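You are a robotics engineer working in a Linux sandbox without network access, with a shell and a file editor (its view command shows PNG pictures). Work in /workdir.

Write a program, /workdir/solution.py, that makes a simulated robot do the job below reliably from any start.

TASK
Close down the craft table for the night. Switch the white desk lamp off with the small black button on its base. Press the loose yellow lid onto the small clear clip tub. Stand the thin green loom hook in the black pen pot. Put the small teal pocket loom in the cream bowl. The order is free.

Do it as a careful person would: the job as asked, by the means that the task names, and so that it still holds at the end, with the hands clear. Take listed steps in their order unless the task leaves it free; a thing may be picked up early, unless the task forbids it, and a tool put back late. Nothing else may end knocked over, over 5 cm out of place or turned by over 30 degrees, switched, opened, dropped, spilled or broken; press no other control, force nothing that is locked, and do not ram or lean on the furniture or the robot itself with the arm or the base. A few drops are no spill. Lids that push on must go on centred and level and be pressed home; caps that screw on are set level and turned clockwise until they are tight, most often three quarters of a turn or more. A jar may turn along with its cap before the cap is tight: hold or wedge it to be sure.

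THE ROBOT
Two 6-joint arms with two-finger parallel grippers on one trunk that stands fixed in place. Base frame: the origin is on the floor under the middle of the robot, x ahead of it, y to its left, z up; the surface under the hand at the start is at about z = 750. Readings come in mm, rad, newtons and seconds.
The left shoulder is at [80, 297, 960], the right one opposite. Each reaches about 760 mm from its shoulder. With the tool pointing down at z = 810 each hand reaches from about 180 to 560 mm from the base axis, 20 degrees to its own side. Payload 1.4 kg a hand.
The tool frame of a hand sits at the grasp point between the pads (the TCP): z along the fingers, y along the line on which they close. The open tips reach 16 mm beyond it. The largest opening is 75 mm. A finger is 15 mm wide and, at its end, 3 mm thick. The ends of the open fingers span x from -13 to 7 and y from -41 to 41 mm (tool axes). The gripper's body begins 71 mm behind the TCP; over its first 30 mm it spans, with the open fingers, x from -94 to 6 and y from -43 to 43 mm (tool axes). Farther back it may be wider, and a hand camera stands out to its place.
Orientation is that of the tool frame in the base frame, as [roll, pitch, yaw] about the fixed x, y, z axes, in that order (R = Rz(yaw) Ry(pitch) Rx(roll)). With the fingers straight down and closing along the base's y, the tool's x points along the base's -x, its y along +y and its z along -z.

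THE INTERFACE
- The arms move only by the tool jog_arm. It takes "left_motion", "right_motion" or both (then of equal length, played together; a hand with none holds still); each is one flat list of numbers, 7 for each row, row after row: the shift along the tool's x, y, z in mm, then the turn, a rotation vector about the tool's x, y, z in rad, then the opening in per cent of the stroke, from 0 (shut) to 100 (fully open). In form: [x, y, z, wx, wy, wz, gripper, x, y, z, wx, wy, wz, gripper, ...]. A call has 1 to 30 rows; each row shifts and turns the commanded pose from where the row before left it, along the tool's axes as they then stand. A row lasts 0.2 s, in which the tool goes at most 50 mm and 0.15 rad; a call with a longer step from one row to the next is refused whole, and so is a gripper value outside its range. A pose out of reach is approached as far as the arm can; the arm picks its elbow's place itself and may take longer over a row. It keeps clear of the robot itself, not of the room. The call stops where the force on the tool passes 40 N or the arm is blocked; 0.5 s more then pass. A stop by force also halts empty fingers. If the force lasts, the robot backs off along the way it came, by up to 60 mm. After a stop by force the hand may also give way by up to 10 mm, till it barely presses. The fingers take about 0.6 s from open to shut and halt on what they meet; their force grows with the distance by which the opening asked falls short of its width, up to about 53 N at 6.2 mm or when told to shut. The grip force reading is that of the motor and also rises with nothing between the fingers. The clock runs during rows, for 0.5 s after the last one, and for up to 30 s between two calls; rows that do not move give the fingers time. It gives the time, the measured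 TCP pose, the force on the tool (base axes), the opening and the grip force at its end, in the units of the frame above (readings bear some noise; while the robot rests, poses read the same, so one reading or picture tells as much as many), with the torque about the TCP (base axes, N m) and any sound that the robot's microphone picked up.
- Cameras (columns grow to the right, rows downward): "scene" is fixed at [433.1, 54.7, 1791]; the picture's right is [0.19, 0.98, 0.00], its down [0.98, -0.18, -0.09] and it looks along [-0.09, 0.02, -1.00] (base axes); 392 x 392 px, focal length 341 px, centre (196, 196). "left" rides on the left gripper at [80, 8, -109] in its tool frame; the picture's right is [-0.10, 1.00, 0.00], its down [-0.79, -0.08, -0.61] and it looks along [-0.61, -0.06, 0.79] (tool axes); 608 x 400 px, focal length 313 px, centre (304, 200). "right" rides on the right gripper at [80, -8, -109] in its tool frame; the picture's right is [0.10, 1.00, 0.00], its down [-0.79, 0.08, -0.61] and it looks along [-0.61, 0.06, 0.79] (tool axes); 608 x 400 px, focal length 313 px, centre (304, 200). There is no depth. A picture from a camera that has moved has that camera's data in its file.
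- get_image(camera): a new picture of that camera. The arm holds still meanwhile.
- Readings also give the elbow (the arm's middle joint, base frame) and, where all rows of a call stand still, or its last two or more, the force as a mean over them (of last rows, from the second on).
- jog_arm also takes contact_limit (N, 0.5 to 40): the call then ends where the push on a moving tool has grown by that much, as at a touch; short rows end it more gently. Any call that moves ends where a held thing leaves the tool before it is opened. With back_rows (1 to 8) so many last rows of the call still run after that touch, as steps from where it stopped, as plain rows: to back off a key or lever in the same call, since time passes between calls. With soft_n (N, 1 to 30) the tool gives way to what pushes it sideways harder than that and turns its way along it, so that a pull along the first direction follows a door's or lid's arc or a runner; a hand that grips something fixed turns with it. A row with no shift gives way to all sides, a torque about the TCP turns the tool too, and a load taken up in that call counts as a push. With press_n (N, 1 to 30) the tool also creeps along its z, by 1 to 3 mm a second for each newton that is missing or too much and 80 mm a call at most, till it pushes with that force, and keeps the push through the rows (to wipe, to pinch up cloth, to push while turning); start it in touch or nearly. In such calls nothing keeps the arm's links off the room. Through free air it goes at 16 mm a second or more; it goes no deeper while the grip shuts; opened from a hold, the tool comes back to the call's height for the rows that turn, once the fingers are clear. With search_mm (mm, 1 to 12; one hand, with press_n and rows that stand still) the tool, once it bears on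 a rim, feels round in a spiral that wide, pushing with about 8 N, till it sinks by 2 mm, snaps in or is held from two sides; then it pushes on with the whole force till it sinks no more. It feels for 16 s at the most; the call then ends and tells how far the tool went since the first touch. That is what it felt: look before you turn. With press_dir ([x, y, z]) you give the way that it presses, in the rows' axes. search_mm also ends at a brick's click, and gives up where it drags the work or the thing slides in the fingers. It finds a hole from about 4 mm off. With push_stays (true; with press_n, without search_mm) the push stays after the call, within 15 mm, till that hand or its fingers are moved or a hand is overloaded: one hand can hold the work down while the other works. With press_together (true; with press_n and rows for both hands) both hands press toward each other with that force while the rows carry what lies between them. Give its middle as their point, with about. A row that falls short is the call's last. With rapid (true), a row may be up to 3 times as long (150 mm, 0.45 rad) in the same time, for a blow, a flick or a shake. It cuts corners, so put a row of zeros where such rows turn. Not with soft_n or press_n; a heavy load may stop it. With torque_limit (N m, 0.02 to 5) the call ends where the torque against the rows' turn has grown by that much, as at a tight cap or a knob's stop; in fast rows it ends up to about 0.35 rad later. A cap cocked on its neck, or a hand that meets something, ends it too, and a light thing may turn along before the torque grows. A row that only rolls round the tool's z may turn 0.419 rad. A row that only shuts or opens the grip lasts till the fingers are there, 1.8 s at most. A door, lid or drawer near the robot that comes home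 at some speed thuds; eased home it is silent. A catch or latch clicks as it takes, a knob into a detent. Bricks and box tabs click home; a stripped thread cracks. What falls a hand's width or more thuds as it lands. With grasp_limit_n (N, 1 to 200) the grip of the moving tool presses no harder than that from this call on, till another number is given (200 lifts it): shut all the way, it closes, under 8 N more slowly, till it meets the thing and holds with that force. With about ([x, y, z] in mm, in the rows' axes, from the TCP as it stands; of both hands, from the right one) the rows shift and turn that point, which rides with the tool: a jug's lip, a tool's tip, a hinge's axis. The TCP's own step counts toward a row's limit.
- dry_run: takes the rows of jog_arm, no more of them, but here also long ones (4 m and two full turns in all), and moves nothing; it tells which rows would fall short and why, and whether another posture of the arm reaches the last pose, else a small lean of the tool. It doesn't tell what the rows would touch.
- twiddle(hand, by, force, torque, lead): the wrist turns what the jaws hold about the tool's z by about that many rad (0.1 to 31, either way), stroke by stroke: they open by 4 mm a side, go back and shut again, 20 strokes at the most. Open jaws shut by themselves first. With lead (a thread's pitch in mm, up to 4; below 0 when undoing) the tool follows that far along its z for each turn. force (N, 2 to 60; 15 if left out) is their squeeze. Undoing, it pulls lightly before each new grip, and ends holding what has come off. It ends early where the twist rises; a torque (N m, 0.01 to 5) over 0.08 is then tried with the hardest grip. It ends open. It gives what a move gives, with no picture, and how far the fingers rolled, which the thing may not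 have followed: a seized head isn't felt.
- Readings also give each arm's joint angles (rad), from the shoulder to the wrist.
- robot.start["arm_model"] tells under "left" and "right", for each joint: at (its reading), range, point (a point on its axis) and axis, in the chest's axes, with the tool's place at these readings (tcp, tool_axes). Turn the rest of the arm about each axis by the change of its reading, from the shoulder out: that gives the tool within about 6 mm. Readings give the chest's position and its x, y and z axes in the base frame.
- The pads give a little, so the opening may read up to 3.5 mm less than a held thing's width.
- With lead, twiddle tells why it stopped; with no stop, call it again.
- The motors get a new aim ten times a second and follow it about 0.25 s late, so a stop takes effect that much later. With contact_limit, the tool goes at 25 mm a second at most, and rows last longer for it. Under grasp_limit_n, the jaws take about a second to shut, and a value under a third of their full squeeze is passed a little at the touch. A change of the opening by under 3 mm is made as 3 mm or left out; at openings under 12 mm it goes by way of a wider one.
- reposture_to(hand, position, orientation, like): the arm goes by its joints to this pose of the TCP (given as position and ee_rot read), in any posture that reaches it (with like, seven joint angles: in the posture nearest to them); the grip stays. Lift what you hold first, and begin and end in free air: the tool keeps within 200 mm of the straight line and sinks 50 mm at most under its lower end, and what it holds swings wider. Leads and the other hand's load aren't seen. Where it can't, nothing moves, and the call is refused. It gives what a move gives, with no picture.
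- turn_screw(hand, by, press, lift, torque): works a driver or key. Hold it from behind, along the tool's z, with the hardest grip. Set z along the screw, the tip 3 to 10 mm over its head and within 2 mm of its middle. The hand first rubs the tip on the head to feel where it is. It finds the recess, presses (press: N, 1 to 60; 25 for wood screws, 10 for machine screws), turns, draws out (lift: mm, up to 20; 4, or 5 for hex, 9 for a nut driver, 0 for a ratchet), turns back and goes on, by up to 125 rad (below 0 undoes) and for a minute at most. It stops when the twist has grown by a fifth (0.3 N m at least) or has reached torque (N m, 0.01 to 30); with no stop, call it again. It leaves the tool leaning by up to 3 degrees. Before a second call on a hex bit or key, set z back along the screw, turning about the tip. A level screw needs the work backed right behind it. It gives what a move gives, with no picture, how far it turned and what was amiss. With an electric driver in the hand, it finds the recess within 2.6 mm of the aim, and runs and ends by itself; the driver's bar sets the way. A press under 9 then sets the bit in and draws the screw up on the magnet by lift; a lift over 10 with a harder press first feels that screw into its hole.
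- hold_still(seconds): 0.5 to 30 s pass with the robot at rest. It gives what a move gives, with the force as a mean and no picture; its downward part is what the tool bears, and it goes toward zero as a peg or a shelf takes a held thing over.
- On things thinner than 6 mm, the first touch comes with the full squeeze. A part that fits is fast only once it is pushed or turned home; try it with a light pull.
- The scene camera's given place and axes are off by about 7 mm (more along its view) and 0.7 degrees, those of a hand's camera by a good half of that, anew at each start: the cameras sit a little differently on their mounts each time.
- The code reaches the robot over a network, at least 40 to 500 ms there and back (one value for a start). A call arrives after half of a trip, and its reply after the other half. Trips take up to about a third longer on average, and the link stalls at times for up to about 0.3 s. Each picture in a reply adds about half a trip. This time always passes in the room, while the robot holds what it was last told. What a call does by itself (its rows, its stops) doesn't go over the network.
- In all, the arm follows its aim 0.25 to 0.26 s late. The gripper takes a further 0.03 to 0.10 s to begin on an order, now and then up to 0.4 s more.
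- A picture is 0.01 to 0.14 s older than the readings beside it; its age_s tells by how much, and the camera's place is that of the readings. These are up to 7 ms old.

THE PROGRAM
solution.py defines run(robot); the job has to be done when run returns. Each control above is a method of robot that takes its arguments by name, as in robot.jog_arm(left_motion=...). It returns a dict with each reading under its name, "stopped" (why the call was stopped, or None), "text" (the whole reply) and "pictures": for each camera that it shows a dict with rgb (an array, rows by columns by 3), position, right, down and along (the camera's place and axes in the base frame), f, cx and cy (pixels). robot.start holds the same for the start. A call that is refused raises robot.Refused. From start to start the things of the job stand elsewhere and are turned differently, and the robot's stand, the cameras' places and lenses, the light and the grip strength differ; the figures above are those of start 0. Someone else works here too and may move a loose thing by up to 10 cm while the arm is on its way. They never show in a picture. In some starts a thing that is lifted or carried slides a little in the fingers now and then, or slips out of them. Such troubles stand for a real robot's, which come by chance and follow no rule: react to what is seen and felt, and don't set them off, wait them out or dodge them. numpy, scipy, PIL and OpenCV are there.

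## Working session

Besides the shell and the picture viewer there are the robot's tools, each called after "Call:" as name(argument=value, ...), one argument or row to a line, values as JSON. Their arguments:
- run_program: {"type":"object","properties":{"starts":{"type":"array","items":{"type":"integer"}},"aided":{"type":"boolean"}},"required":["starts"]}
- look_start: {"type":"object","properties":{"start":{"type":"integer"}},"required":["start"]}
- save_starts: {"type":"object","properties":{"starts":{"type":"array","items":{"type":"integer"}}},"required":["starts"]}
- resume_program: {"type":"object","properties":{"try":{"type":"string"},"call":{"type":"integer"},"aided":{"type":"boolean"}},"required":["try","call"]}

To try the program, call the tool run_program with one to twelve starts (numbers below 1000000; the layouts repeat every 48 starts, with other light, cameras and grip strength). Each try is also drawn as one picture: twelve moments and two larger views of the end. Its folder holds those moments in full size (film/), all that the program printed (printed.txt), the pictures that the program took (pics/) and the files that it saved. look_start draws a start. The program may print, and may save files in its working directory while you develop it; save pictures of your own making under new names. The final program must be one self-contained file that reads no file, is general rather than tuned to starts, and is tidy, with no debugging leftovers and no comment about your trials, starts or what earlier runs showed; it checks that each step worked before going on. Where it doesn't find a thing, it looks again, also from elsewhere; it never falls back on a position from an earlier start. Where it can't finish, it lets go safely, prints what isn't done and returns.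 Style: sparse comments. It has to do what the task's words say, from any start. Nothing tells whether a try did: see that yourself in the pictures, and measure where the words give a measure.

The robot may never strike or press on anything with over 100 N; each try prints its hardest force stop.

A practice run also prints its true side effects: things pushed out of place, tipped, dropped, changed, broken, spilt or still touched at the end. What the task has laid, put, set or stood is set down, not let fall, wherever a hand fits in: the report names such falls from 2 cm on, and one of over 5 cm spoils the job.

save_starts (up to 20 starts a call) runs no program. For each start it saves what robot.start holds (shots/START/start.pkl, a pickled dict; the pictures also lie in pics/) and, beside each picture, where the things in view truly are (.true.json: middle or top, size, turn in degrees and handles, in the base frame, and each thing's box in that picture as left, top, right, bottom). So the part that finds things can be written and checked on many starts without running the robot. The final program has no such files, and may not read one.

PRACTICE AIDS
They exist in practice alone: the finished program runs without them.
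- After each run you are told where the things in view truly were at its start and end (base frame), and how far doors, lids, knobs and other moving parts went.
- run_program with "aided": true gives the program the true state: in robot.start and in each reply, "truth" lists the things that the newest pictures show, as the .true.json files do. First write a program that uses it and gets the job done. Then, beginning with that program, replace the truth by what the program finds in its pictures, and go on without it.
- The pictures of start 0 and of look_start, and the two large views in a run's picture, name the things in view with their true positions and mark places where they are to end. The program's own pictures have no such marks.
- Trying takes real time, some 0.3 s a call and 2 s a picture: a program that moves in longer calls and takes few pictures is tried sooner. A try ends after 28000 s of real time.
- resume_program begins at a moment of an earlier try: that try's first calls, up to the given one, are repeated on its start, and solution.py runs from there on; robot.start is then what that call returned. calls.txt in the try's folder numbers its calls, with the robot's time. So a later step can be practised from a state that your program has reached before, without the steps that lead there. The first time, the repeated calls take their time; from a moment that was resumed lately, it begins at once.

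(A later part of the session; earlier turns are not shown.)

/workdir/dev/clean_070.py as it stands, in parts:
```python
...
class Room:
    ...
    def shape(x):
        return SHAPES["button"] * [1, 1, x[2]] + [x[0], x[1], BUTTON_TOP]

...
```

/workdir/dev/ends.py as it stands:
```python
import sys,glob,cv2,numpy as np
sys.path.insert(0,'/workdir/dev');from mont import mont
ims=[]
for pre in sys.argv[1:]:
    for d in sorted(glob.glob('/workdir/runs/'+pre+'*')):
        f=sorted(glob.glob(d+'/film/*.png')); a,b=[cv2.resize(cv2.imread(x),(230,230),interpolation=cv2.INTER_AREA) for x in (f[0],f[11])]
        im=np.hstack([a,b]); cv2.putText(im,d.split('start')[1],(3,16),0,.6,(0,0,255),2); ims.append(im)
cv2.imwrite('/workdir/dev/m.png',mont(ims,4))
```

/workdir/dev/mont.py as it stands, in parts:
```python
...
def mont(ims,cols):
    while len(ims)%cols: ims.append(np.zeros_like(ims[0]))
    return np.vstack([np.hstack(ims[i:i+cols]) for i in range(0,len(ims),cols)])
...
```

View /workdir/dev/m.png

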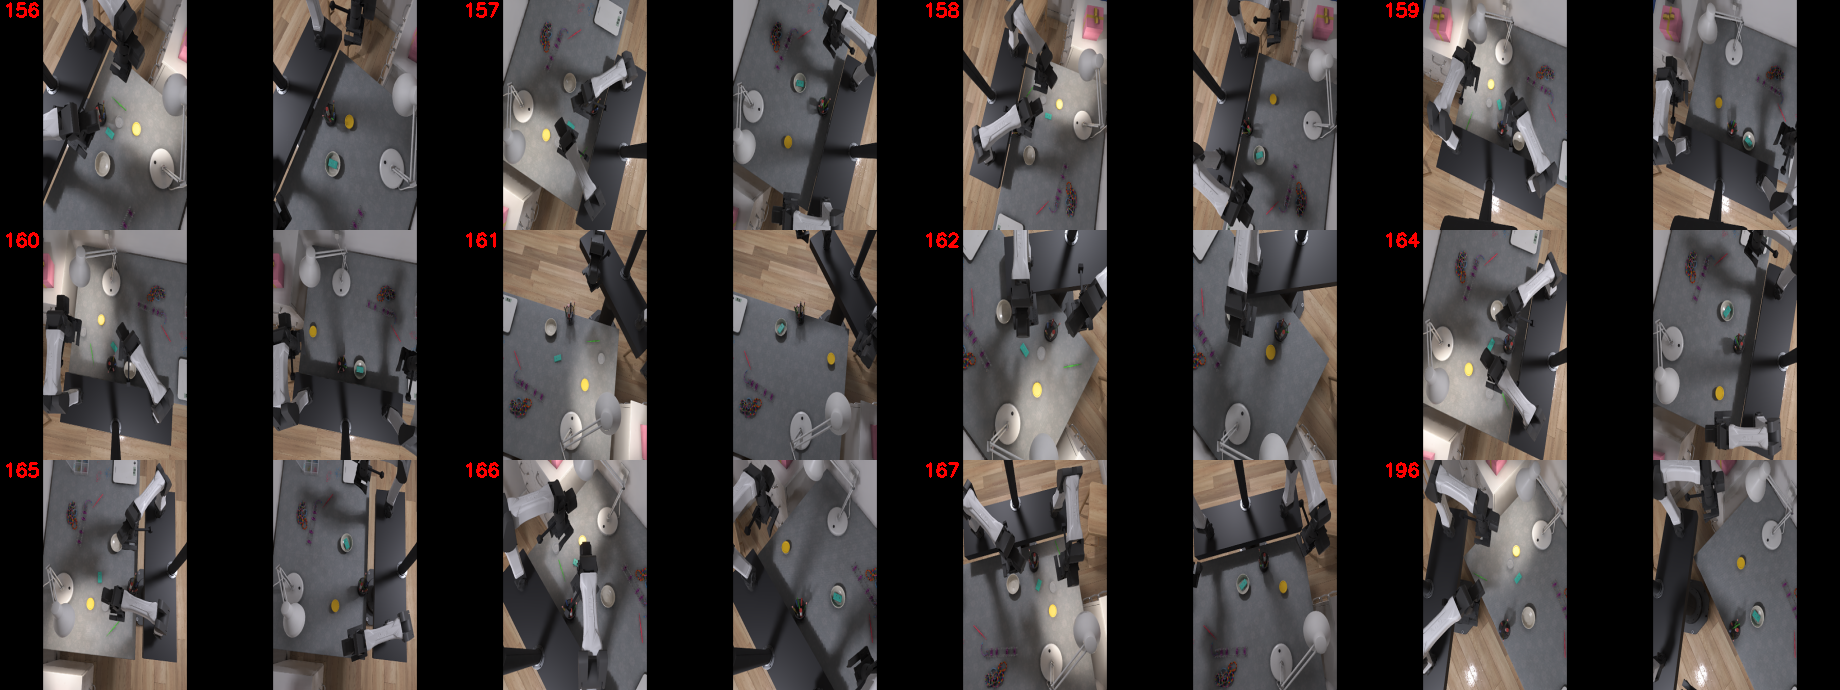

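Call:
run_program(
  starts=[168,217,170,267,172,173,222,223,176,177,178,179],
  aided=false,
)

```text
start 168: the program ran to its end; ended at 407 s after 192 calls; force stops 0; side effects: none; picture: runs/071_start168/film.png
truly, at the start (base frame, mm): desk lamp switch middle [720.0, 183.0, 772.0], slid to -0.0 (shut 0.0, open 2.0); clip tub middle [401.0, 374.0, 765.0], turned 161.0 degrees; spare loom hook middle [219.0, 363.0, 753.0], turned -18.0 degrees; pen pot top [258.0, 157.0, 754.0], turned 54.0 degrees; pocket loom middle [430.0, 186.0, 761.0], turned -21.0 degrees; sorting bowl top [398.0, -115.0, 757.0], turned -76.0 degrees; pencil middle [271.0, 128.0, 839.0], turned 116.0 degrees; pen middle [287.0, 155.0, 825.0], turned 174.0 degrees; marker pen middle [246.0, 145.0, 821.0], turned 160.0 degrees; pencil middle [245.0, 186.0, 839.0], turned -65.0 degrees; pen middle [230.0, 161.0, 825.0], turned -10.0 degrees; pen middle [275.0, 179.0, 825.0], turned -124.0 degrees; pen pot middle [258.0, 157.0, 799.0], turned 54.0 degrees; sorting bowl middle [398.0, -115.0, 769.0], turned -76.0 degrees; lid middle [540.0, 250.0, 755.0], turned -90.0 degrees
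truly, at the end (base frame, mm): clip tub middle [401.0, 373.0, 765.0], turned 162.0 degrees; spare loom hook middle [267.0, 170.0, 817.0], turned -128.0 degrees; pen pot top [258.0, 157.0, 754.0], turned 54.0 degrees; pocket loom middle [398.0, -116.0, 776.0], turned -45.0 degrees; sorting bowl top [398.0, -115.0, 757.0], turned -76.0 degrees; pencil middle [245.0, 186.0, 839.0], turned -65.0 degrees; pen middle [275.0, 179.0, 825.0], turned -123.0 degrees; lid middle [401.0, 373.0, 778.0], turned -88.0 degrees; pen middle [230.0, 161.0, 825.0], turned -10.0 degrees; pen middle [287.0, 155.0, 825.0], turned 174.0 degrees; marker pen middle [246.0, 145.0, 821.0], turned 160.0 degrees; pencil middle [271.0, 128.0, 839.0], turned 116.0 degrees; pen pot middle [258.0, 157.0, 799.0], turned 54.0 degrees; kitchen scale middle [300.0, -550.0, 759.0], turned -90.0 degrees; kitchen scale tare button middle [214.0, -605.0, 769.0], slid to -0.0 (shut 0.0, open 2.0); loose blue loom band middle [444.0, -521.0, 751.0]
truly, parts that move: desk lamp switch slides from 0 (shut) to 2 (open) mm: -0 at the start, -0 to 1 on the way, -0 at the end; kitchen scale tare button slides from 0 (shut) to 2 (open) mm: -0 at the start, -0 to -0 on the way, -0 at the end
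All done.

start 217: the program ran to its end; ended at 330 s after 185 calls; force stops 0; side effects: none; picture: runs/071_start217/film.png
truly, at the start (base frame, mm): desk lamp switch middle [770.0, 133.0, 772.0], slid to -0.0 (shut 0.0, open 2.0); clip tub middle [362.0, 253.0, 765.0], turned 98.0 degrees; spare loom hook middle [418.0, 77.0, 753.0], turned 143.0 degrees; pen pot top [254.0, -6.0, 754.0], turned 178.0 degrees; pocket loom middle [508.0, 83.0, 761.0], turned 99.0 degrees; sorting bowl top [346.0, -171.0, 757.0], turned -5.0 degrees; pencil middle [237.0, -33.0, 839.0], turned 59.0 degrees; pen middle [267.0, -31.0, 825.0], turned 114.0 degrees; pencil middle [270.0, 21.0, 839.0], turned -120.0 degrees; pen middle [226.0, -4.0, 825.0], turned 0.0 degrees; marker pen middle [271.0, -9.0, 821.0], turned -75.0 degrees; pen middle [239.0, 19.0, 825.0], turned -62.0 degrees; pen pot middle [254.0, -6.0, 799.0], turned 178.0 degrees; sorting bowl middle [346.0, -171.0, 769.0], turned -5.0 degrees; C-clip middle [351.0, 245.0, 755.0], turned 164.0 degrees; C-clip middle [350.0, 258.0, 755.0], turned -88.0 degrees
truly, at the end (base frame, mm): desk lamp switch middle [770.0, 133.0, 772.0], slid to -0.0 (shut 0.0, open 2.0); spare loom hook middle [264.0, 3.0, 810.0], turned -165.0 degrees; pen pot top [254.0, -6.0, 754.0], turned 178.0 degrees; pocket loom middle [346.0, -171.0, 776.0], turned 91.0 degrees; sorting bowl top [346.0, -171.0, 757.0], turned -5.0 degrees; lid middle [358.0, 253.0, 778.0], turned -92.0 degrees; sorting bowl middle [346.0, -171.0, 769.0], turned -5.0 degrees; kitchen scale middle [350.0, -600.0, 759.0], turned -90.0 degrees; pencil middle [237.0, -33.0, 839.0], turned 59.0 degrees; pen middle [267.0, -31.0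, 825.0], turned 114.0 degrees; kitchen scale tare button middle [264.0, -655.0, 769.0], slid to -0.0 (shut 0.0, open 2.0); pencil middle [270.0, 21.0, 839.0], turned -120.0 degrees; pen middle [239.0, 19.0, 825.0], turned -62.0 degrees; marker pen middle [271.0, -9.0, 821.0], turned -75.0 degrees; pen middle [226.0, -4.0, 825.0], turned 0.0 degrees; loom hook middle [588.0, -392.0, 753.0], turned 48.0 degrees
truly, parts that move: desk lamp switch slides from 0 (shut) to 2 (open) mm: -0 at the start, -0 to 0.9 on the way, -0 at the end; band drawer slides from 0 (shut) to 280 (open) mm: 0 at the start, 0 to 0 on the way, 0 at the end; kitchen scale tare button slides from 0 (shut) to 2 (open) mm: -0 at the start, -0 to -0 on the way, -0 at the end
All done.

start 170: the program ran to its end; ended at 310 s after 165 calls; force stops 0; side effects: none; picture: runs/071_start170/film.png
truly, at the start (base frame, mm): desk lamp switch middle [720.0, 133.0, 772.0], slid to -0.0 (shut 0.0, open 2.0); clip tub middle [372.0, 270.0, 765.0], turned 80.0 degrees; spare loom hook middle [325.0, 154.0, 753.0], turned 117.0 degrees; pen pot top [217.0, 80.0, 754.0], turned 172.0 degrees; pocket loom middle [444.0, 132.0, 761.0], turned 67.0 degrees; sorting bowl top [232.0, -95.0, 757.0], turned 131.0 degrees; pen middle [227.0, 54.0, 825.0], turned 108.0 degrees; pencil middle [236.0, 105.0, 839.0], turned -126.0 degrees; marker pen middle [233.0, 76.0, 821.0], turned -81.0 degrees; pen middle [205.0, 106.0, 825.0], turned -68.0 degrees; pen pot middle [217.0, 80.0, 799.0], turned 172.0 degrees; sorting bowl middle [232.0, -95.0, 769.0], turned 131.0 degrees; lid middle [540.0, 200.0, 755.0], turned -90.0 degrees
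truly, at the end (base frame, mm): clip tub middle [371.0, 269.0, 765.0], turned 80.0 degrees; spare loom hook middle [219.0, 84.0, 806.0], turned -163.0 degrees; pen pot top [217.0, 80.0, 754.0], turned 172.0 degrees; pocket loom middle [232.0, -96.0, 776.0], turned 135.0 degrees; sorting bowl top [232.0, -95.0, 757.0], turned 131.0 degrees; lid middle [371.0, 269.0, 778.0], turned -107.0 degrees; pencil middle [236.0, 105.0, 839.0], turned -126.0 degrees; pen middle [205.0, 106.0, 825.0], turned -68.0 degrees; pen middle [189.0, 85.0, 825.0], turned -6.0 degrees; kitchen scale middle [300.0, -600.0, 759.0], turned -90.0 degrees; marker pen middle [233.0, 75.0, 821.0], turned -81.0 degrees; sorting bowl middle [232.0, -95.0, 769.0], turned 131.0 degrees; pencil middle [197.0, 55.0, 839.0], turned 53.0 degrees; pen pot middle [217.0, 80.0, 799.0], turned 172.0 degrees; pen middle [227.0, 54.0, 825.0], turned 108.0 degrees; loom hook middle [538.0, -392.0, 753.0], turned 48.0 degrees
truly, parts that move: desk lamp switch slides from 0 (shut) to 2 (open) mm: -0 at the start, -0 to 0.3 on the way, -0 at the end; kitchen scale tare button slides from 0 (shut) to 2 (open) mm: -0 at the start, -0 to -0 on the way, -0 at the end
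All done.

start 267: the program ran to its end; ended at 388 s after 197 calls; force stops 0; side effects: none; picture: runs/071_start267/film.png
truly, at the start (base frame, mm): desk lamp switch middle [770.0, 183.0, 772.0], slid to -0.0 (shut 0.0, open 2.0); clip tub middle [488.0, 369.0, 765.0], turned -146.0 degrees; spare loom hook middle [286.0, 207.0, 753.0], turned -76.0 degrees; pen pot top [276.0, 3.0, 754.0], turned -160.0 degrees; pocket loom middle [396.0, 26.0, 761.0], turned 138.0 degrees; sorting bowl top [377.0, -137.0, 757.0], turned 112.0 degrees; pencil middle [271.0, -29.0, 839.0], turned 81.0 degrees; pen middle [249.0, -6.0, 825.0], turned 22.0 degrees; pencil middle [281.0, 34.0, 839.0], turned -97.0 degrees; pen middle [297.0, -16.0, 825.0], turned 136.0 degrees; pen middle [253.0, 20.0, 825.0], turned -40.0 degrees; marker pen middle [292.0, 7.0, 821.0], turned -53.0 degrees; pen pot middle [276.0, 3.0, 799.0], turned -160.0 degrees; sorting bowl middle [377.0, -137.0, 769.0], turned 112.0 degrees; lid middle [590.0, 250.0, 755.0], turned -90.0 degrees
truly, at the end (base frame, mm): spare loom hook middle [277.0, -3.0, 806.0], turned 167.0 degrees; pocket loom middle [377.0, -137.0, 776.0], turned 180.0 degrees; sorting bowl top [377.0, -137.0, 757.0], turned 112.0 degrees; kitchen scale middle [350.0, -550.0, 759.0], turned -90.0 degrees; kitchen scale tare button middle [264.0, -605.0, 769.0], slid to -0.0 (shut 0.0, open 2.0); lid middle [490.0, 369.0, 778.0], turned -70.0 degrees; sorting bowl middle [377.0, -137.0, 769.0], turned 112.0 degrees; pencil middle [281.0, 34.0, 839.0], turned -97.0 degrees; pencil middle [271.0, -29.0, 839.0], turned 81.0 degrees; pen middle [253.0, 20.0, 825.0], turned -40.0 degrees; pen middle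 [297.0, -16.0, 825.0], turned 135.0 degrees; pen middle [249.0, -6.0, 825.0], turned 23.0 degrees; marker pen middle [293.0, 8.0, 822.0], turned -91.0 degrees; pen pot middle [276.0, 3.0, 799.0], turned -160.0 degrees; loom hook middle [588.0, -342.0, 753.0], turned 48.0 degrees; tool drawer middle [392.0, -580.0, 651.0], slid to 0.0 (shut 0.0, open 280.0)
truly, parts that move: desk lamp switch slides from 0 (shut) to 2 (open) mm: -0 at the start, -0 to 1.2 on the way, -0 at the end; band drawer slides from 0 (shut) to 280 (open) mm: 0 at the start, 0 to 0 on the way, 0 at the end; kitchen scale tare button slides from 0 (shut) to 2 (open) mm: -0 at the start, -0 to -0 on the way, -0 at the end; tool drawer slides from 0 (shut) to 280 (open) mm: 0 at the start, 0 to 0 on the way, 0 at the end
All done.

start 172: the program ran to its end; ended at 403 s after 194 calls; force stops 0; side effects: none; picture: runs/071_start172/film.png
truly, at the start (base frame, mm): desk lamp switch middle [720.0, 133.0, 772.0], slid to -0.0 (shut 0.0, open 2.0); clip tub middle [466.0, 347.0, 765.0], turned 103.0 degrees; spare loom hook middle [244.0, 260.0, 753.0], turned 66.0 degrees; pen pot top [219.0, -40.0, 754.0], turned 53.0 degrees; pocket loom middle [384.0, 106.0, 761.0], turned -39.0 degrees; sorting bowl top [411.0, -117.0, 757.0], turned -68.0 degrees; pencil middle [232.0, -69.0, 839.0], turned 115.0 degrees; pen middle [248.0, -42.0, 825.0], turned 173.0 degrees; pencil middle [206.0, -11.0, 839.0], turned -66.0 degrees; pen middle [237.0, -18.0, 825.0], turned -125.0 degrees; marker pen middle [207.0, -52.0, 821.0], turned 160.0 degrees; pen pot middle [219.0, -40.0, 799.0], turned 53.0 degrees; sorting bowl middle [411.0, -117.0, 769.0], turned -68.0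 degrees; lid middle [540.0, 200.0, 755.0], turned -90.0 degrees
truly, at the end (base frame, mm): desk lamp switch middle [720.0, 133.0, 772.0], slid to -0.0 (shut 0.0, open 2.0); spare loom hook middle [239.0, -31.0, 814.0], turned -161.0 degrees; pen pot top [219.0, -40.0, 754.0], turned 53.0 degrees; pocket loom middle [411.0, -117.0, 776.0], turned -59.0 degrees; sorting bowl top [411.0, -117.0, 757.0], turned -68.0 degrees; lid middle [467.0, 347.0, 778.0], turned -73.0 degrees; pencil middle [232.0, -69.0, 839.0], turned 116.0 degrees; kitchen scale middle [300.0, -600.0, 759.0], turned -90.0 degrees; pen middle [248.0, -42.0, 825.0], turned 173.0 degrees; marker pen middle [207.0, -52.0, 821.0], turned 160.0 degrees; loom hook middle [538.0, -392.0, 753.0], turned 48.0 degrees; sorting bowl middle [411.0, -117.0, 769.0], turned -68.0 degrees; pen middle [191.0, -36.0, 825.0], turned -11.0 degrees; kitchen scale tare button middle [214.0, -655.0, 769.0], slid to -0.0 (shut 0.0, open 2.0); pen middle [236.0, -18.0, 825.0], turned -123.0 degrees; pen pot middle [219.0, -40.0, 799.0], turned 53.0 degrees
truly, parts that move: desk lamp switch slides from 0 (shut) to 2 (open) mm: -0 at the start, -0 to 1 on the way, -0 at the end; kitchen scale tare button slides from 0 (shut) to 2 (open) mm: -0 at the start, -0 to -0 on the way, -0 at the end
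All done.

start 173: the program ran to its end; ended at 394 s after 196 calls; force stops 0; side effects: none; picture: runs/071_start173/film.png
truly, at the start (base frame, mm): desk lamp switch middle [770.0, 134.0, 772.0], slid to -0.0 (shut 0.0, open 2.0); clip tub middle [483.0, 356.0, 765.0], turned -109.0 degrees; spare loom hook middle [315.0, 185.0, 753.0], turned 143.0 degrees; pen pot top [279.0, -36.0, 754.0], turned 135.0 degrees; pocket loom middle [431.0, 129.0, 761.0], turned -112.0 degrees; sorting bowl top [390.0, -200.0, 757.0], turned -35.0 degrees; pencil middle [248.0, -45.0, 839.0], turned 16.0 degrees; pencil middle [310.0, -27.0, 839.0], turned -163.0 degrees; pen middle [271.0, -63.0, 825.0], turned 71.0 degrees; pen middle [260.0, -16.0, 825.0], turned -43.0 degrees; pen middle [285.0, -8.0, 825.0], turned -105.0 degrees; marker pen middle [289.0, -49.0, 821.0], turned -118.0 degrees; pen pot middle [279.0, -36.0, 799.0], turned 135.0 degrees; sorting bowl middle [390.0, -200.0, 769.0], turned -35.0 degrees; band drawer middle [392.0, 30.0, 651.0], slid to 0.0 (shut 0.0, open 280.0); lid middle [590.0, 200.0, 755.0], turned -90.0 degrees
truly, at the end (base frame, mm): spare loom hook middle [293.0, -37.0, 810.0], turned 154.0 degrees; pen pot top [279.0, -36.0, 754.0], turned 135.0 degrees; pocket loom middle [391.0, -200.0, 776.0], turned -180.0 degrees; sorting bowl top [390.0, -200.0, 757.0], turned -35.0 degrees; sorting bowl middle [390.0, -200.0, 769.0], turned -35.0 degrees; lid middle [485.0, 355.0, 778.0], turned -78.0 degrees; pen middle [271.0, -63.0, 825.0], turned 71.0 degrees; kitchen scale middle [350.0, -600.0, 759.0], turned -90.0 degrees; pencil middle [248.0, -45.0, 839.0], turned 16.0 degrees; marker pen middle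 [289.0, -49.0, 821.0], turned -118.0 degrees; kitchen scale tare button middle [264.0, -655.0, 769.0], slid to -0.0 (shut 0.0, open 2.0); pencil middle [310.0, -27.0, 839.0], turned -163.0 degrees; pen middle [260.0, -16.0, 825.0], turned -43.0 degrees; pen pot middle [279.0, -36.0, 799.0], turned 135.0 degrees; pen middle [285.0, -8.0, 825.0], turned -105.0 degrees; loom hook middle [588.0, -392.0, 753.0], turned 48.0 degrees
truly, parts that move: desk lamp switch slides from 0 (shut) to 2 (open) mm: -0 at the start, -0 to 1.4 on the way, -0 at the end; band drawer slides from 0 (shut) to 280 (open) mm: 0 at the start, 0 to 0 on the way, 0 at the end; kitchen scale tare button slides from 0 (shut) to 2 (open) mm: -0 at the start, -0 to -0 on the way, -0 at the end
All done.

start 222: the program ran to its end; ended at 302 s after 172 calls; force stops 0; side effects: none; picture: runs/071_start222/film.png
truly, at the start (base frame, mm): desk lamp switch middle [720.0, 133.0, 772.0], slid to -0.0 (shut 0.0, open 2.0); clip tub middle [468.0, 314.0, 765.0], turned 133.0 degrees; spare loom hook middle [239.0, 208.0, 753.0], turned -148.0 degrees; pen pot top [286.0, 75.0, 754.0], turned 2.0 degrees; pocket loom middle [340.0, -40.0, 761.0], turned 31.0 degrees; sorting bowl top [465.0, -133.0, 757.0], turned -6.0 degrees; pencil middle [272.0, 47.0, 839.0], turned 64.0 degrees; pencil middle [301.0, 103.0, 839.0], turned -117.0 degrees; pen middle [302.0, 51.0, 825.0], turned 122.0 degrees; pen middle [272.0, 99.0, 825.0], turned -62.0 degrees; pen middle [314.0, 75.0, 825.0], turned -176.0 degrees; marker pen middle [269.0, 76.0, 821.0], turned 109.0 degrees; pen pot middle [286.0, 75.0, 799.0], turned 2.0 degrees; sorting bowl middle [465.0, -133.0, 769.0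], turned -6.0 degrees; lid middle [540.0, 200.0, 755.0], turned -90.0 degrees; desk lamp middle [714.0, 219.0, 978.0], turned -143.0 degrees
truly, at the end (base frame, mm): desk lamp switch middle [720.0, 133.0, 772.0], slid to -0.0 (shut 0.0, open 2.0); spare loom hook middle [302.0, 68.0, 813.0], turned 156.0 degrees; pocket loom middle [465.0, -133.0, 776.0], turned -14.0 degrees; sorting bowl top [465.0, -133.0, 757.0], turned -6.0 degrees; pencil middle [301.0, 103.0, 839.0], turned -117.0 degrees; lid middle [467.0, 314.0, 778.0], turned -75.0 degrees; pen middle [272.0, 99.0, 825.0], turned -62.0 degrees; marker pen middle [269.0, 76.0, 821.0], turned 108.0 degrees; kitchen scale middle [300.0, -600.0, 759.0], turned -90.0 degrees; pen middle [314.0, 76.0, 825.0], turned -170.0 degrees; pencil middle [272.0, 47.0, 839.0], turned 64.0 degrees; pen pot middle [286.0, 75.0, 799.0], turned 2.0 degrees; pen middle [302.0, 51.0, 825.0], turned 122.0 degrees; loom hook middle [538.0, -392.0, 753.0], turned 48.0 degrees; kitchen scale tare button middle [214.0, -655.0, 769.0], slid to -0.0 (shut 0.0, open 2.0); sorting bowl middle [465.0, -133.0, 769.0], turned -6.0 degrees
truly, parts that move: desk lamp switch slides from 0 (shut) to 2 (open) mm: -0 at the start, -0 to 1 on the way, -0 at the end; kitchen scale tare button slides from 0 (shut) to 2 (open) mm: -0 at the start, -0 to -0 on the way, -0 at the end
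All done.

start 223: the program ran to its end; ended at 491 s after 242 calls; force stops 0; side effects: none; picture: runs/071_start223/film.png
truly, at the start (base frame, mm): desk lamp switch middle [768.0, 392.0, 772.0], slid to -0.0 (shut 0.0, open 2.0); clip tub middle [382.0, 325.0, 765.0], turned 39.0 degrees; spare loom hook middle [401.0, 94.0, 753.0], turned 78.0 degrees; pen pot top [479.0, -21.0, 754.0], turned -142.0 degrees; pocket loom middle [623.0, 155.0, 761.0], turned 101.0 degrees; sorting bowl top [610.0, -134.0, 757.0], turned -49.0 degrees; pen middle [457.0, -38.0, 825.0], turned 40.0 degrees; pen middle [452.0, -11.0, 825.0], turned -22.0 degrees; pencil middle [484.0, -53.0, 839.0], turned 99.0 degrees; pencil middle [474.0, 10.0, 839.0], turned -80.0 degrees; marker pen middle [494.0, -12.0, 821.0], turned -35.0 degrees; pen middle [505.0, -32.0, 825.0], turned 154.0 degrees; pen pot middle [479.0, -21.0, 799.0], turned -142.0 degrees; lid middle [594.0, 311.0, 755.0], turned -45.0 degrees; sorting bowl middle [610.0, -134.0, 769.0], turned -49.0 degrees
truly, at the end (base frame, mm): desk lamp switch middle [768.0, 392.0, 772.0], slid to -0.0 (shut 0.0, open 2.0); spare loom hook middle [482.0, -26.0, 806.0], turned -176.0 degrees; pen pot top [479.0, -21.0, 754.0], turned -142.0 degrees; pocket loom middle [613.0, -133.0, 776.0], turned -179.0 degrees; sorting bowl top [611.0, -134.0, 757.0], turned -48.0 degrees; lid middle [386.0, 325.0, 778.0], turned -54.0 degrees; pencil middle [484.0, -53.0, 839.0], turned 99.0 degrees; pen middle [457.0, -38.0, 825.0], turned 40.0 degrees; box lid middle [360.0, 757.0, 957.0], turned -37.0 degrees; gift box middle [360.0, 757.0, 908.0], turned -37.0 degrees; pen middle [452.0, -11.0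, 825.0], turned -22.0 degrees; pencil middle [474.0, 10.0, 839.0], turned -80.0 degrees; pen middle [505.0, -32.0, 825.0], turned 154.0 degrees
truly, parts that move: desk lamp switch slides from 0 (shut) to 2 (open) mm: -0 at the start, -0 to 1 on the way, -0 at the end; band drawer slides from 0 (shut) to 280 (open) mm: 0 at the start, 0 to 0 on the way, 0 at the end
All done.

start 176: the program ran to its end; ended at 459 s after 222 calls; force stops 0; side effects: none; picture: runs/071_start176/film.png
truly, at the start (base frame, mm): desk lamp switch middle [720.0, 133.0, 772.0], slid to -0.0 (shut 0.0, open 2.0); clip tub middle [406.0, 270.0, 765.0], turned -104.0 degrees; spare loom hook middle [328.0, 185.0, 753.0], turned -159.0 degrees; pen pot top [229.0, 57.0, 754.0], turned -10.0 degrees; pocket loom middle [483.0, 131.0, 761.0], turned 0.0 degrees; sorting bowl top [244.0, -114.0, 757.0], turned -114.0 degrees; pencil middle [209.0, 32.0, 839.0], turned 52.0 degrees; pen middle [240.0, 30.0, 825.0], turned 110.0 degrees; pen middle [256.0, 51.0, 825.0], turned 172.0 degrees; pencil middle [250.0, 82.0, 839.0], turned -129.0 degrees; marker pen middle [213.0, 62.0, 821.0], turned 96.0 degrees; pen middle [220.0, 84.0, 825.0], turned -74.0 degrees; sorting bowl middle [244.0, -114.0, 769.0], turned -114.0 degrees; pen pot middle [229.0, 57.0, 799.0], turned -10.0 degrees; lid middle [540.0, 200.0, 755.0], turned -90.0 degrees
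truly, at the end (base frame, mm): spare loom hook middle [243.0, 47.0, 813.0], turned 141.0 degrees; pen pot top [229.0, 57.0, 754.0], turned -10.0 degrees; pocket loom middle [244.0, -114.0, 776.0], turned -60.0 degrees; sorting bowl top [244.0, -114.0, 757.0], turned -114.0 degrees; lid middle [408.0, 270.0, 778.0], turned -99.0 degrees; pencil middle [250.0, 81.0, 839.0], turned -129.0 degrees; pen middle [220.0, 84.0, 825.0], turned -74.0 degrees; kitchen scale middle [300.0, -600.0, 759.0], turned -90.0 degrees; sorting bowl middle [244.0, -114.0, 769.0], turned -114.0 degrees; marker pen middle [213.0, 62.0, 821.0], turned 96.0 degrees; pen middle [257.0, 51.0, 825.0], turned 174.0 degrees; pencil middle [209.0, 32.0, 839.0], turned 52.0 degrees; pen pot middle [229.0, 57.0, 799.0], turned -10.0 degrees; kitchen scale tare button middle [214.0, -655.0, 769.0], slid to -0.0 (shut 0.0, open 2.0); pen middle [240.0, 30.0, 825.0], turned 110.0 degrees; loom hook middle [538.0, -392.0, 753.0], turned 48.0 degrees
truly, parts that move: desk lamp switch slides from 0 (shut) to 2 (open) mm: -0 at the start, -0 to -0 on the way, -0 at the end; kitchen scale tare button slides from 0 (shut) to 2 (open) mm: -0 at the start, -0 to -0 on the way, -0 at the end
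All done.

start 177: the program ran to its end; ended at 370 s after 205 calls; force stops 0; side effects: none; picture: runs/071_start177/film.png
truly, at the start (base frame, mm): desk lamp switch middle [745.0, -273.0, 772.0], slid to -0.0 (shut 0.0, open 2.0); clip tub middle [657.0, 22.0, 765.0], turned 53.0 degrees; spare loom hook middle [458.0, 170.0, 753.0], turned -99.0 degrees; pen pot top [344.0, 37.0, 754.0], turned 98.0 degrees; pocket loom middle [575.0, -122.0, 761.0], turned -141.0 degrees; sorting bowl top [425.0, -121.0, 757.0], turned -134.0 degrees; pencil middle [314.0, 49.0, 839.0], turned -21.0 degrees; pen middle [321.0, 20.0, 825.0], turned 34.0 degrees; pen middle [341.0, 65.0, 825.0], turned -80.0 degrees; pencil middle [373.0, 25.0, 839.0], turned 160.0 degrees; pen middle [366.0, 55.0, 825.0], turned -142.0 degrees; marker pen middle [344.0, 20.0, 821.0], turned -155.0 degrees; pen pot middle [344.0, 37.0, 799.0], turned 98.0 degrees; loom hook middle [245.0, -516.0, 753.0], turned 3.0 degrees; blue band on the pegs middle [357.0, -556.0, 767.0]; pink band woven into the fishtail middle [356.0, -556.0, 761.0]
truly, at the end (base frame, mm): desk lamp switch middle [745.0, -273.0, 772.0], slid to -0.0 (shut 0.0, open 2.0); clip tub middle [659.0, 21.0, 765.0], turned 53.0 degrees; spare loom hook middle [354.0, 28.0, 810.0], turned 116.0 degrees; pen pot top [344.0, 37.0, 754.0], turned 98.0 degrees; pocket loom middle [426.0, -120.0, 776.0], turned -135.0 degrees; sorting bowl top [425.0, -121.0, 757.0], turned -134.0 degrees; loom hook middle [245.0, -516.0, 753.0], turned 3.0 degrees; blue band on the pegs middle [357.0, -556.0, 767.0]; pink band woven into the fishtail middle [356.0, -556.0, 761.0]; unfinished fishtail bracelet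 middle [327.0, -569.0, 754.0]; peg loom middle [444.0, -490.0, 761.0], turned 36.0 degrees; pen middle [341.0, 65.0, 825.0], turned -80.0 degrees; pencil middle [314.0, 49.0, 839.0], turned -21.0 degrees; loose pink loom band middle [163.0, -625.0, 751.0]; pen middle [366.0, 55.0, 825.0], turned -142.0 degrees; loose pink loom band middle [149.0, -625.0, 752.0]
truly, parts that move: desk lamp switch slides from 0 (shut) to 2 (open) mm: -0 at the start, -0 to 0.5 on the way, -0 at the end; band drawer slides from 0 (shut) to 280 (open) mm: 0 at the start, 0 to 0 on the way, 0 at the end
All done.

start 178: the program ran to its end; ended at 362 s after 191 calls; force stops 0; side effects: none; picture: runs/071_start178/film.png
truly, at the start (base frame, mm): desk lamp switch middle [720.0, 133.0, 772.0], slid to -0.0 (shut 0.0, open 2.0); clip tub middle [444.0, 248.0, 765.0], turned 30.0 degrees; spare loom hook middle [334.0, 274.0, 753.0], turned 98.0 degrees; pen pot top [306.0, 119.0, 754.0], turned -75.0 degrees; pocket loom middle [429.0, -39.0, 761.0], turned 113.0 degrees; sorting bowl top [306.0, -160.0, 757.0], turned -20.0 degrees; pen middle [312.0, 92.0, 825.0], turned 107.0 degrees; pen middle [287.0, 98.0, 825.0], turned 45.0 degrees; pencil middle [337.0, 111.0, 839.0], turned 166.0 degrees; pencil middle [275.0, 127.0, 839.0], turned -13.0 degrees; sorting bowl middle [306.0, -160.0, 769.0], turned -20.0 degrees; pen middle [327.0, 138.0, 825.0], turned -139.0 degrees; marker pen middle [304.0, 136.0, 821.0], turned 32.0 degrees; pen pot middle [306.0, 119.0, 799.0], turned -75.0 degrees; lid middle [540.0, 200.0, 755.0], turned -90.0 degrees
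truly, at the end (base frame, mm): desk lamp switch middle [720.0, 133.0, 772.0], slid to -0.0 (shut 0.0, open 2.0); clip tub middle [442.0, 247.0, 765.0], turned 31.0 degrees; spare loom hook middle [310.0, 106.0, 817.0], turned 106.0 degrees; pen pot top [306.0, 119.0, 754.0], turned -75.0 degrees; pocket loom middle [306.0, -159.0, 776.0], turned 15.0 degrees; sorting bowl top [306.0, -160.0, 757.0], turned -20.0 degrees; pencil middle [275.0, 127.0, 839.0], turned -13.0 degrees; pen middle [327.0, 138.0, 825.0], turned -139.0 degrees; marker pen middle [304.0, 136.0, 821.0], turned 32.0 degrees; sorting bowl middle [306.0, -160.0, 769.0], turned -20.0 degrees; lid middle [442.0, 247.0, 778.0], turned -121.0 degrees; pencil middle [337.0, 111.0, 839.0], turned 166.0 degrees; pen middle [287.0, 98.0, 825.0], turned 45.0 degrees; pen pot middle [306.0, 119.0, 799.0], turned -75.0 degrees; pen middle [313.0, 92.0, 825.0], turned 108.0 degrees; kitchen scale middle [300.0, -600.0, 759.0], turned -90.0 degrees
truly, parts that move: desk lamp switch slides from 0 (shut) to 2 (open) mm: -0 at the start, -0 to 1.6 on the way, -0 at the end
All done.

start 179: the program ran to its end; ended at 479 s after 224 calls; force stops 0; side effects: none; picture: runs/071_start179/film.png
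truly, at the start (base frame, mm): clip tub middle [618.0, 130.0, 765.0], turned -57.0 degrees; spare loom hook middle [474.0, 267.0, 753.0], turned -125.0 degrees; pen pot top [415.0, 26.0, 754.0], turned -110.0 degrees; pocket loom middle [532.0, -46.0, 761.0], turned -97.0 degrees; sorting bowl top [281.0, -66.0, 757.0], turned 180.0 degrees; pencil middle [394.0, 50.0, 839.0], turned -48.0 degrees; pen middle [387.0, 20.0, 825.0], turned 10.0 degrees; marker pen middle [423.0, 41.0, 821.0], turned -3.0 degrees; pen middle [405.0, 0.0, 825.0], turned 72.0 degrees; loom hook middle [245.0, -445.0, 753.0], turned 3.0 degrees; pen middle [443.0, 30.0, 825.0], turned -174.0 degrees; pencil middle [436.0, 2.0, 839.0], turned 131.0 degrees; blue band on the pegs middle [357.0, -485.0, 767.0]; unfinished fishtail bracelet middle [328.0, -498.0, 754.0]; pink band woven into the fishtail middle [357.0, -486.0, 761.0]; pen pot middle [415.0, 26.0, 799.0], turned -110.0 degrees
truly, at the end (base frame, mm): clip tub middle [617.0, 130.0, 765.0], turned -57.0 degrees; spare loom hook middle [418.0, 16.0, 807.0], turned -179.0 degrees; pen pot top [415.0, 26.0, 754.0], turned -110.0 degrees; pocket loom middle [282.0, -64.0, 776.0], turned -120.0 degrees; sorting bowl top [282.0, -65.0, 757.0], turned 178.0 degrees; loom hook middle [245.0, -445.0, 753.0], turned 3.0 degrees; blue band on the pegs middle [357.0, -485.0, 767.0]; pink band woven into the fishtail middle [357.0, -486.0, 761.0]; unfinished fishtail bracelet middle [328.0, -498.0, 754.0]; peg loom middle [444.0, -419.0, 761.0], turned 36.0 degrees; loose pink loom band middle [163.0, -554.0, 751.0]; loose pink loom band middle [151.0, -570.0, 751.0]; flame loom bracelet middle [491.0, -468.0, 756.0]; blue and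 white loom bracelet middle [454.0, -527.0, 757.0]; pastel loom bracelet middle [432.0, -573.0, 760.0]; harlequin loom bracelet middle [474.0, -536.0, 762.0]
truly, parts that move: desk lamp switch slides from 0 (shut) to 2 (open) mm: -0 at the start, -0 to 1 on the way, -0 at the end; band drawer slides from 0 (shut) to 280 (open) mm: 0 at the start, 0 to 0 on the way, 0 at the end
All done.
```

```bash
cd /workdir && export OPENBLAS_NUM_THREADS=1
python dev/ends.py 071 && cp dev/m.png dev/m1.png && python - <<'E'
import cv2,glob,sys,numpy as np
sys.path.insert(0,'/workdir/dev');from mont import mont
ims=[]
def add(f,t):
    im=cv2.imread(f); h,w=im.shape[:2]; s=200/h; im=cv2.resize(im,(int(w*s),200),interpolation=cv2.INTER_AREA); im=np.pad(im,((0,0),(0,304-im.shape[1]),(0,0)))
    cv2.putText(im,t+':'+f.split('/')[-1][:5],(3,16),0,.55,(0,0,255),2); ims.append(im)
sc=sorted(glob.glob('/workdir/runs/071_start176/pics/*scene.png'))
add(sc[1],'176'); add(sc[-1],'176')
for r in '177','179':
    # the two later pictures with the most yellow in them
    fs=[f for f in sorted(glob.glob('/workdir/runs/071_start%s/pics/*.png'%r)) if 'scene' not in f][-14:]
    def y(f):
        h=cv2.cvtColor(cv2.imread(f),cv2.COLOR_BGR2HSV); return ((h[...,0]>18)&(h[...,0]<36)&(h[...,1]>150)).sum()
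    gaps=np.diff([int(f.split('/')[-1][:3]) for f in fs]); print(r,[(f.split('/')[-1][:5],int(y(f))) for f in fs])
    for f in sorted(sorted(fs[-11:],key=y)[-2:]): add(f,r)
fs=[f for f in sorted(glob.glob('/workdir/runs/070_start158/pics/*.png')) if 'scene' not in f]
print([f.split('/')[-1][:5] for f in fs[18:]])
for f in fs[-16:-10]: add(f,'158')
b=mont(ims,6); a=cv2.imread('/workdir/dev/m1.png'); w=max(a.shape[1],b.shape[1]); f=lambda x:np.pad(x,((0,0),(0,w-x.shape[1]),(0,0)))
cv2.imwrite('/workdir/dev/m.png',np.vstack([f(a),f(b)]))
E
```

```text
177 [('130_l', 4092), ('133_l', 4106), ('166_l', 7697), ('169_r', 1113), ('172_r', 746), ('175_r', 1039), ('184_r', 223), ('198_r', 1126), ('200_r', 1603), ('203_r', 1179), ('206_l', 1641), ('210_l', 99), ('223_r', 577), ('238_l', 631)]
179 [('158_l', 8753), ('162_r', 458), ('165_r', 5348), ('169_r', 1689), ('180_r', 1382), ('195_r', 456), ('198_r', 1711), ('200_r', 3394), ('203_l', 2515), ('207_l', 2), ('230_l', 5264), ('234_l', 18), ('246_r', 351), ('259_l', 941)]
['080_r', '083_r', '089_l', '091_l', '095_l', '102_l', '105_l', '108_l', '133_l', '138_r', '143_l', '150_r', '162_r', '165_r', '169_l', '175_r', '185_r', '201_r', '203_r', '206_r', '209_l', '213_l', '237_l']
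```

View /workdir/dev/m.png

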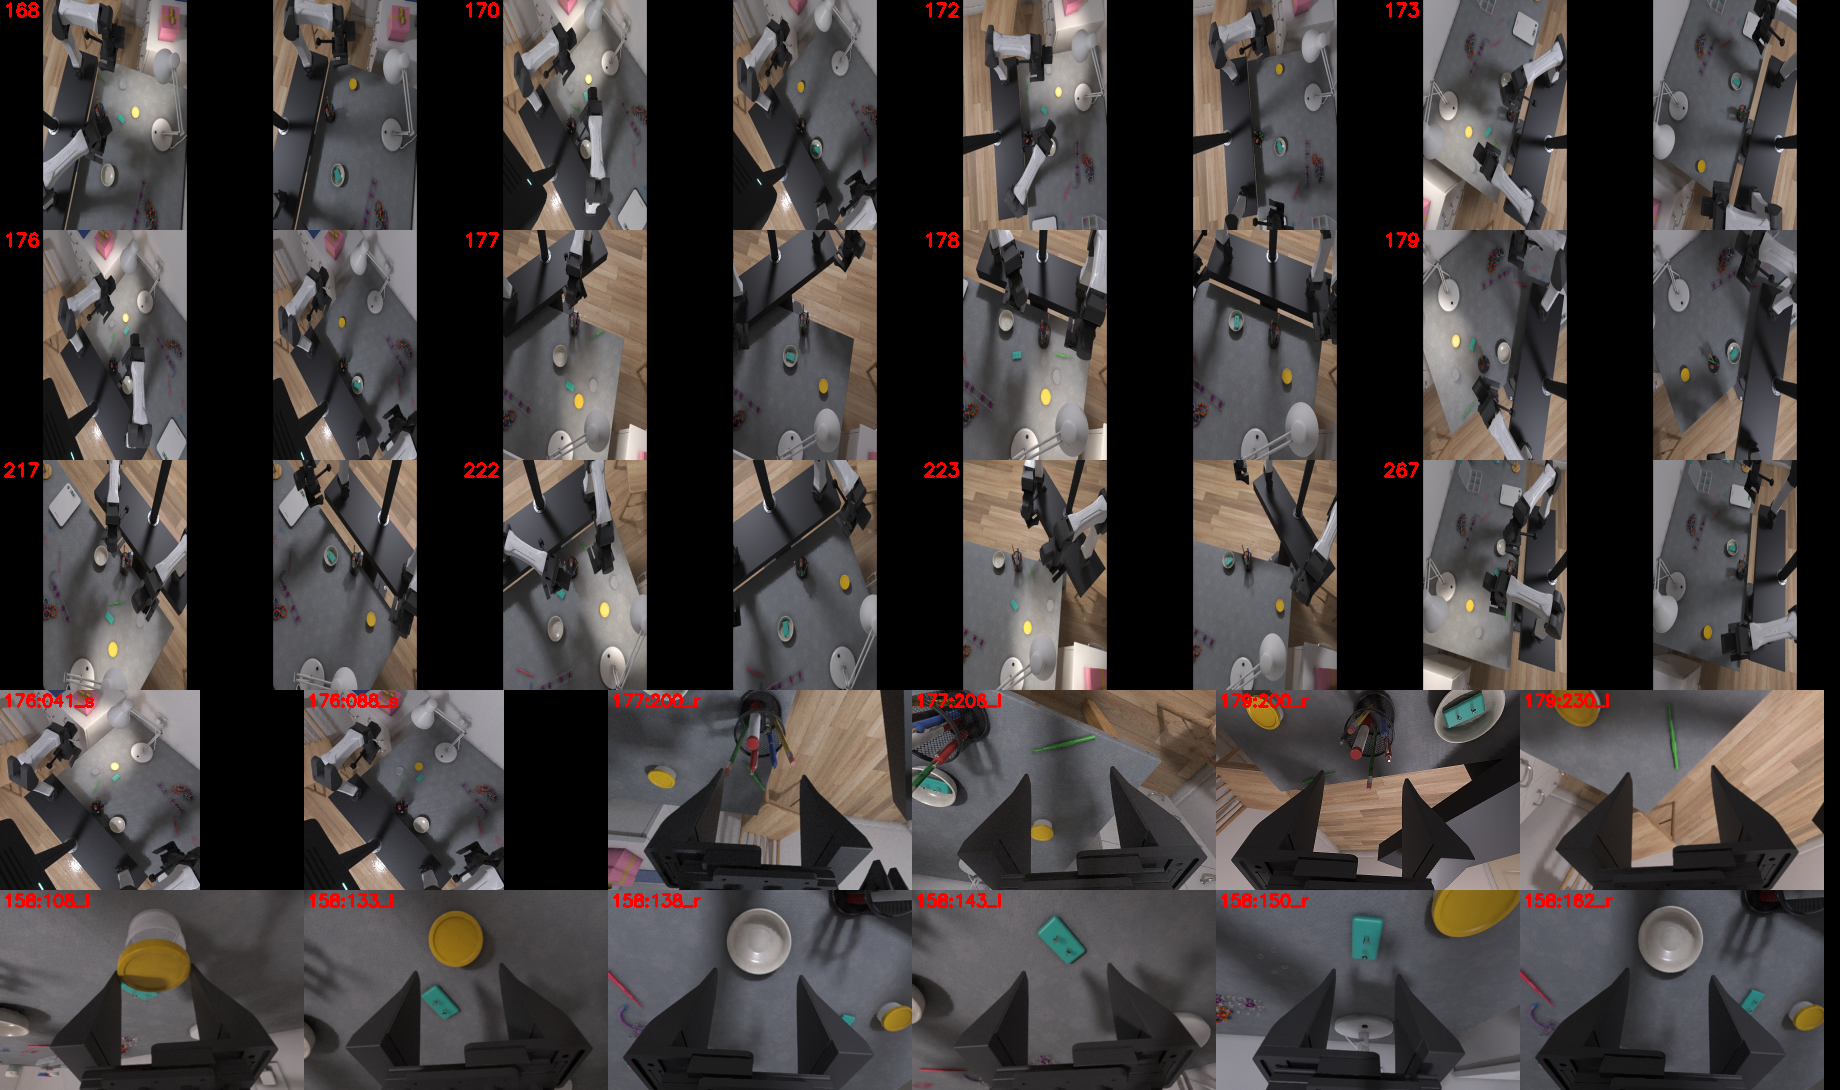

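```bash
cd /workdir && python - <<'E'
import cv2,glob,numpy as np
ims=[]
for r,ns in ('177',(169,175,200)),('179',(169,180,198)):
    for n in ns:
        im=cv2.imread(glob.glob('/workdir/runs/071_start%s/pics/%03d_*.png'%(r,n))[0]); h=cv2.cvtColor(im,cv2.COLOR_BGR2HSV)
        m=((h[...,0]>19)&(h[...,0]<36)&(h[...,1]>150)).astype(np.uint8); _,l,s,c=cv2.connectedComponentsWithStats(m); k=1+s[1:,4].argmax()
        x,y=c[k].astype(int); p=np.pad(im,((60,60),(60,60),(0,0)))[y:y+120,x:x+120]
        p=cv2.resize(p,(240,240),interpolation=cv2.INTER_CUBIC); cv2.putText(p,'%s:%d'%(r,n),(3,16),0,.55,(0,0,255),2); ims.append(p)
cv2.imwrite('/workdir/dev/m.png',np.hstack(ims))
E
md5sum solution.py dev/clean_070.py runs/071_start179/solution.py; awk 'length>120' solution.py | wc -l; grep -nE "^import|^from" solution.py; grep -nE "#" solution.py | grep -v "^[0-9]*:# ----" | cut -c1-130; grep -ciE "start [0-9]|trial|debug|pickle|truth" solution.py
```

```text
a8a596558a0b9bf9b4bffe620c4ef8bd  solution.py
a8a596558a0b9bf9b4bffe620c4ef8bd  dev/clean_070.py
a8a596558a0b9bf9b4bffe620c4ef8bd  runs/071_start179/solution.py
0
6:import copy
7:import itertools
8:import re
10:import cv2
11:import numpy as np
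12:from scipy.optimize import least_squares
13:from scipy.spatial.distance import cdist
14:from scipy.spatial.transform import Rotation
31:# The elbow is straight at 0.24, and can't be steered well near that.
167:    # joint zeros, sag, play, base shift, base lean, camera shift, camera turn
283:        # The table is grey like the fingers; the floor, which may fill most of the picture, is not.
488:# Balls (x, y, z, radius) that fill the links, each in its own frame.
665:            # An aim that stays far from the tool makes the robot stop, so such a push is kept short.
671:                # The robot keeps the nearest aim that it can take, so the push is still on.
690:        # Where a thing's post is left out, its finer parts count instead.
692:        # Until they are found, the pot may stand anywhere and the lamp's shade hang anywhere far out.
711:        # The fingertips may touch the table.
721:            # The robot keeps off its own frame as if the fingers were open, and goes by its readings.
794:# Round things: radius and height of the bright line at the rim, and how well it must show.
1120:# A thing's pose and a hold are both (position, axes); the hold is the tool's pose in the thing's frame.
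1168:    # Where there is no room on one side, the closing fingers draw the hook to the other.
1193:    # The hook's lower part goes down the gap across from the marker.
1297:            # The flat of a finger may cling to what it presses, so its edge is preferred.
1309:# Poses for a sweep over the table: distance from the shoulder, swing, tilt, lean and roll in degrees.
1314:# Height and distance for a close look; radius and top as an obstacle.
1319:# The least shift and twist between the fingers that call for a correction.
1393:        # An arm that has seen little of the table has to look farther out.
1405:        # The tall things bar the way to the others as long as they may be anywhere.
1751:        # The soft wrist draws the fingertip back a little as it presses with its edge.
0
```

View /workdir/dev/m.png

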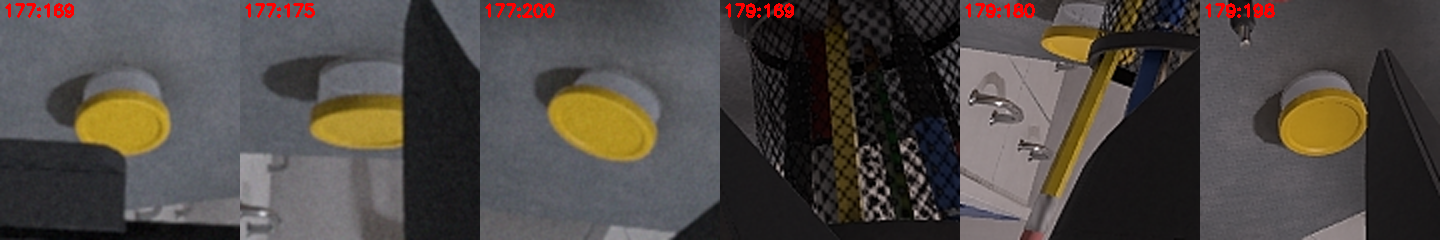

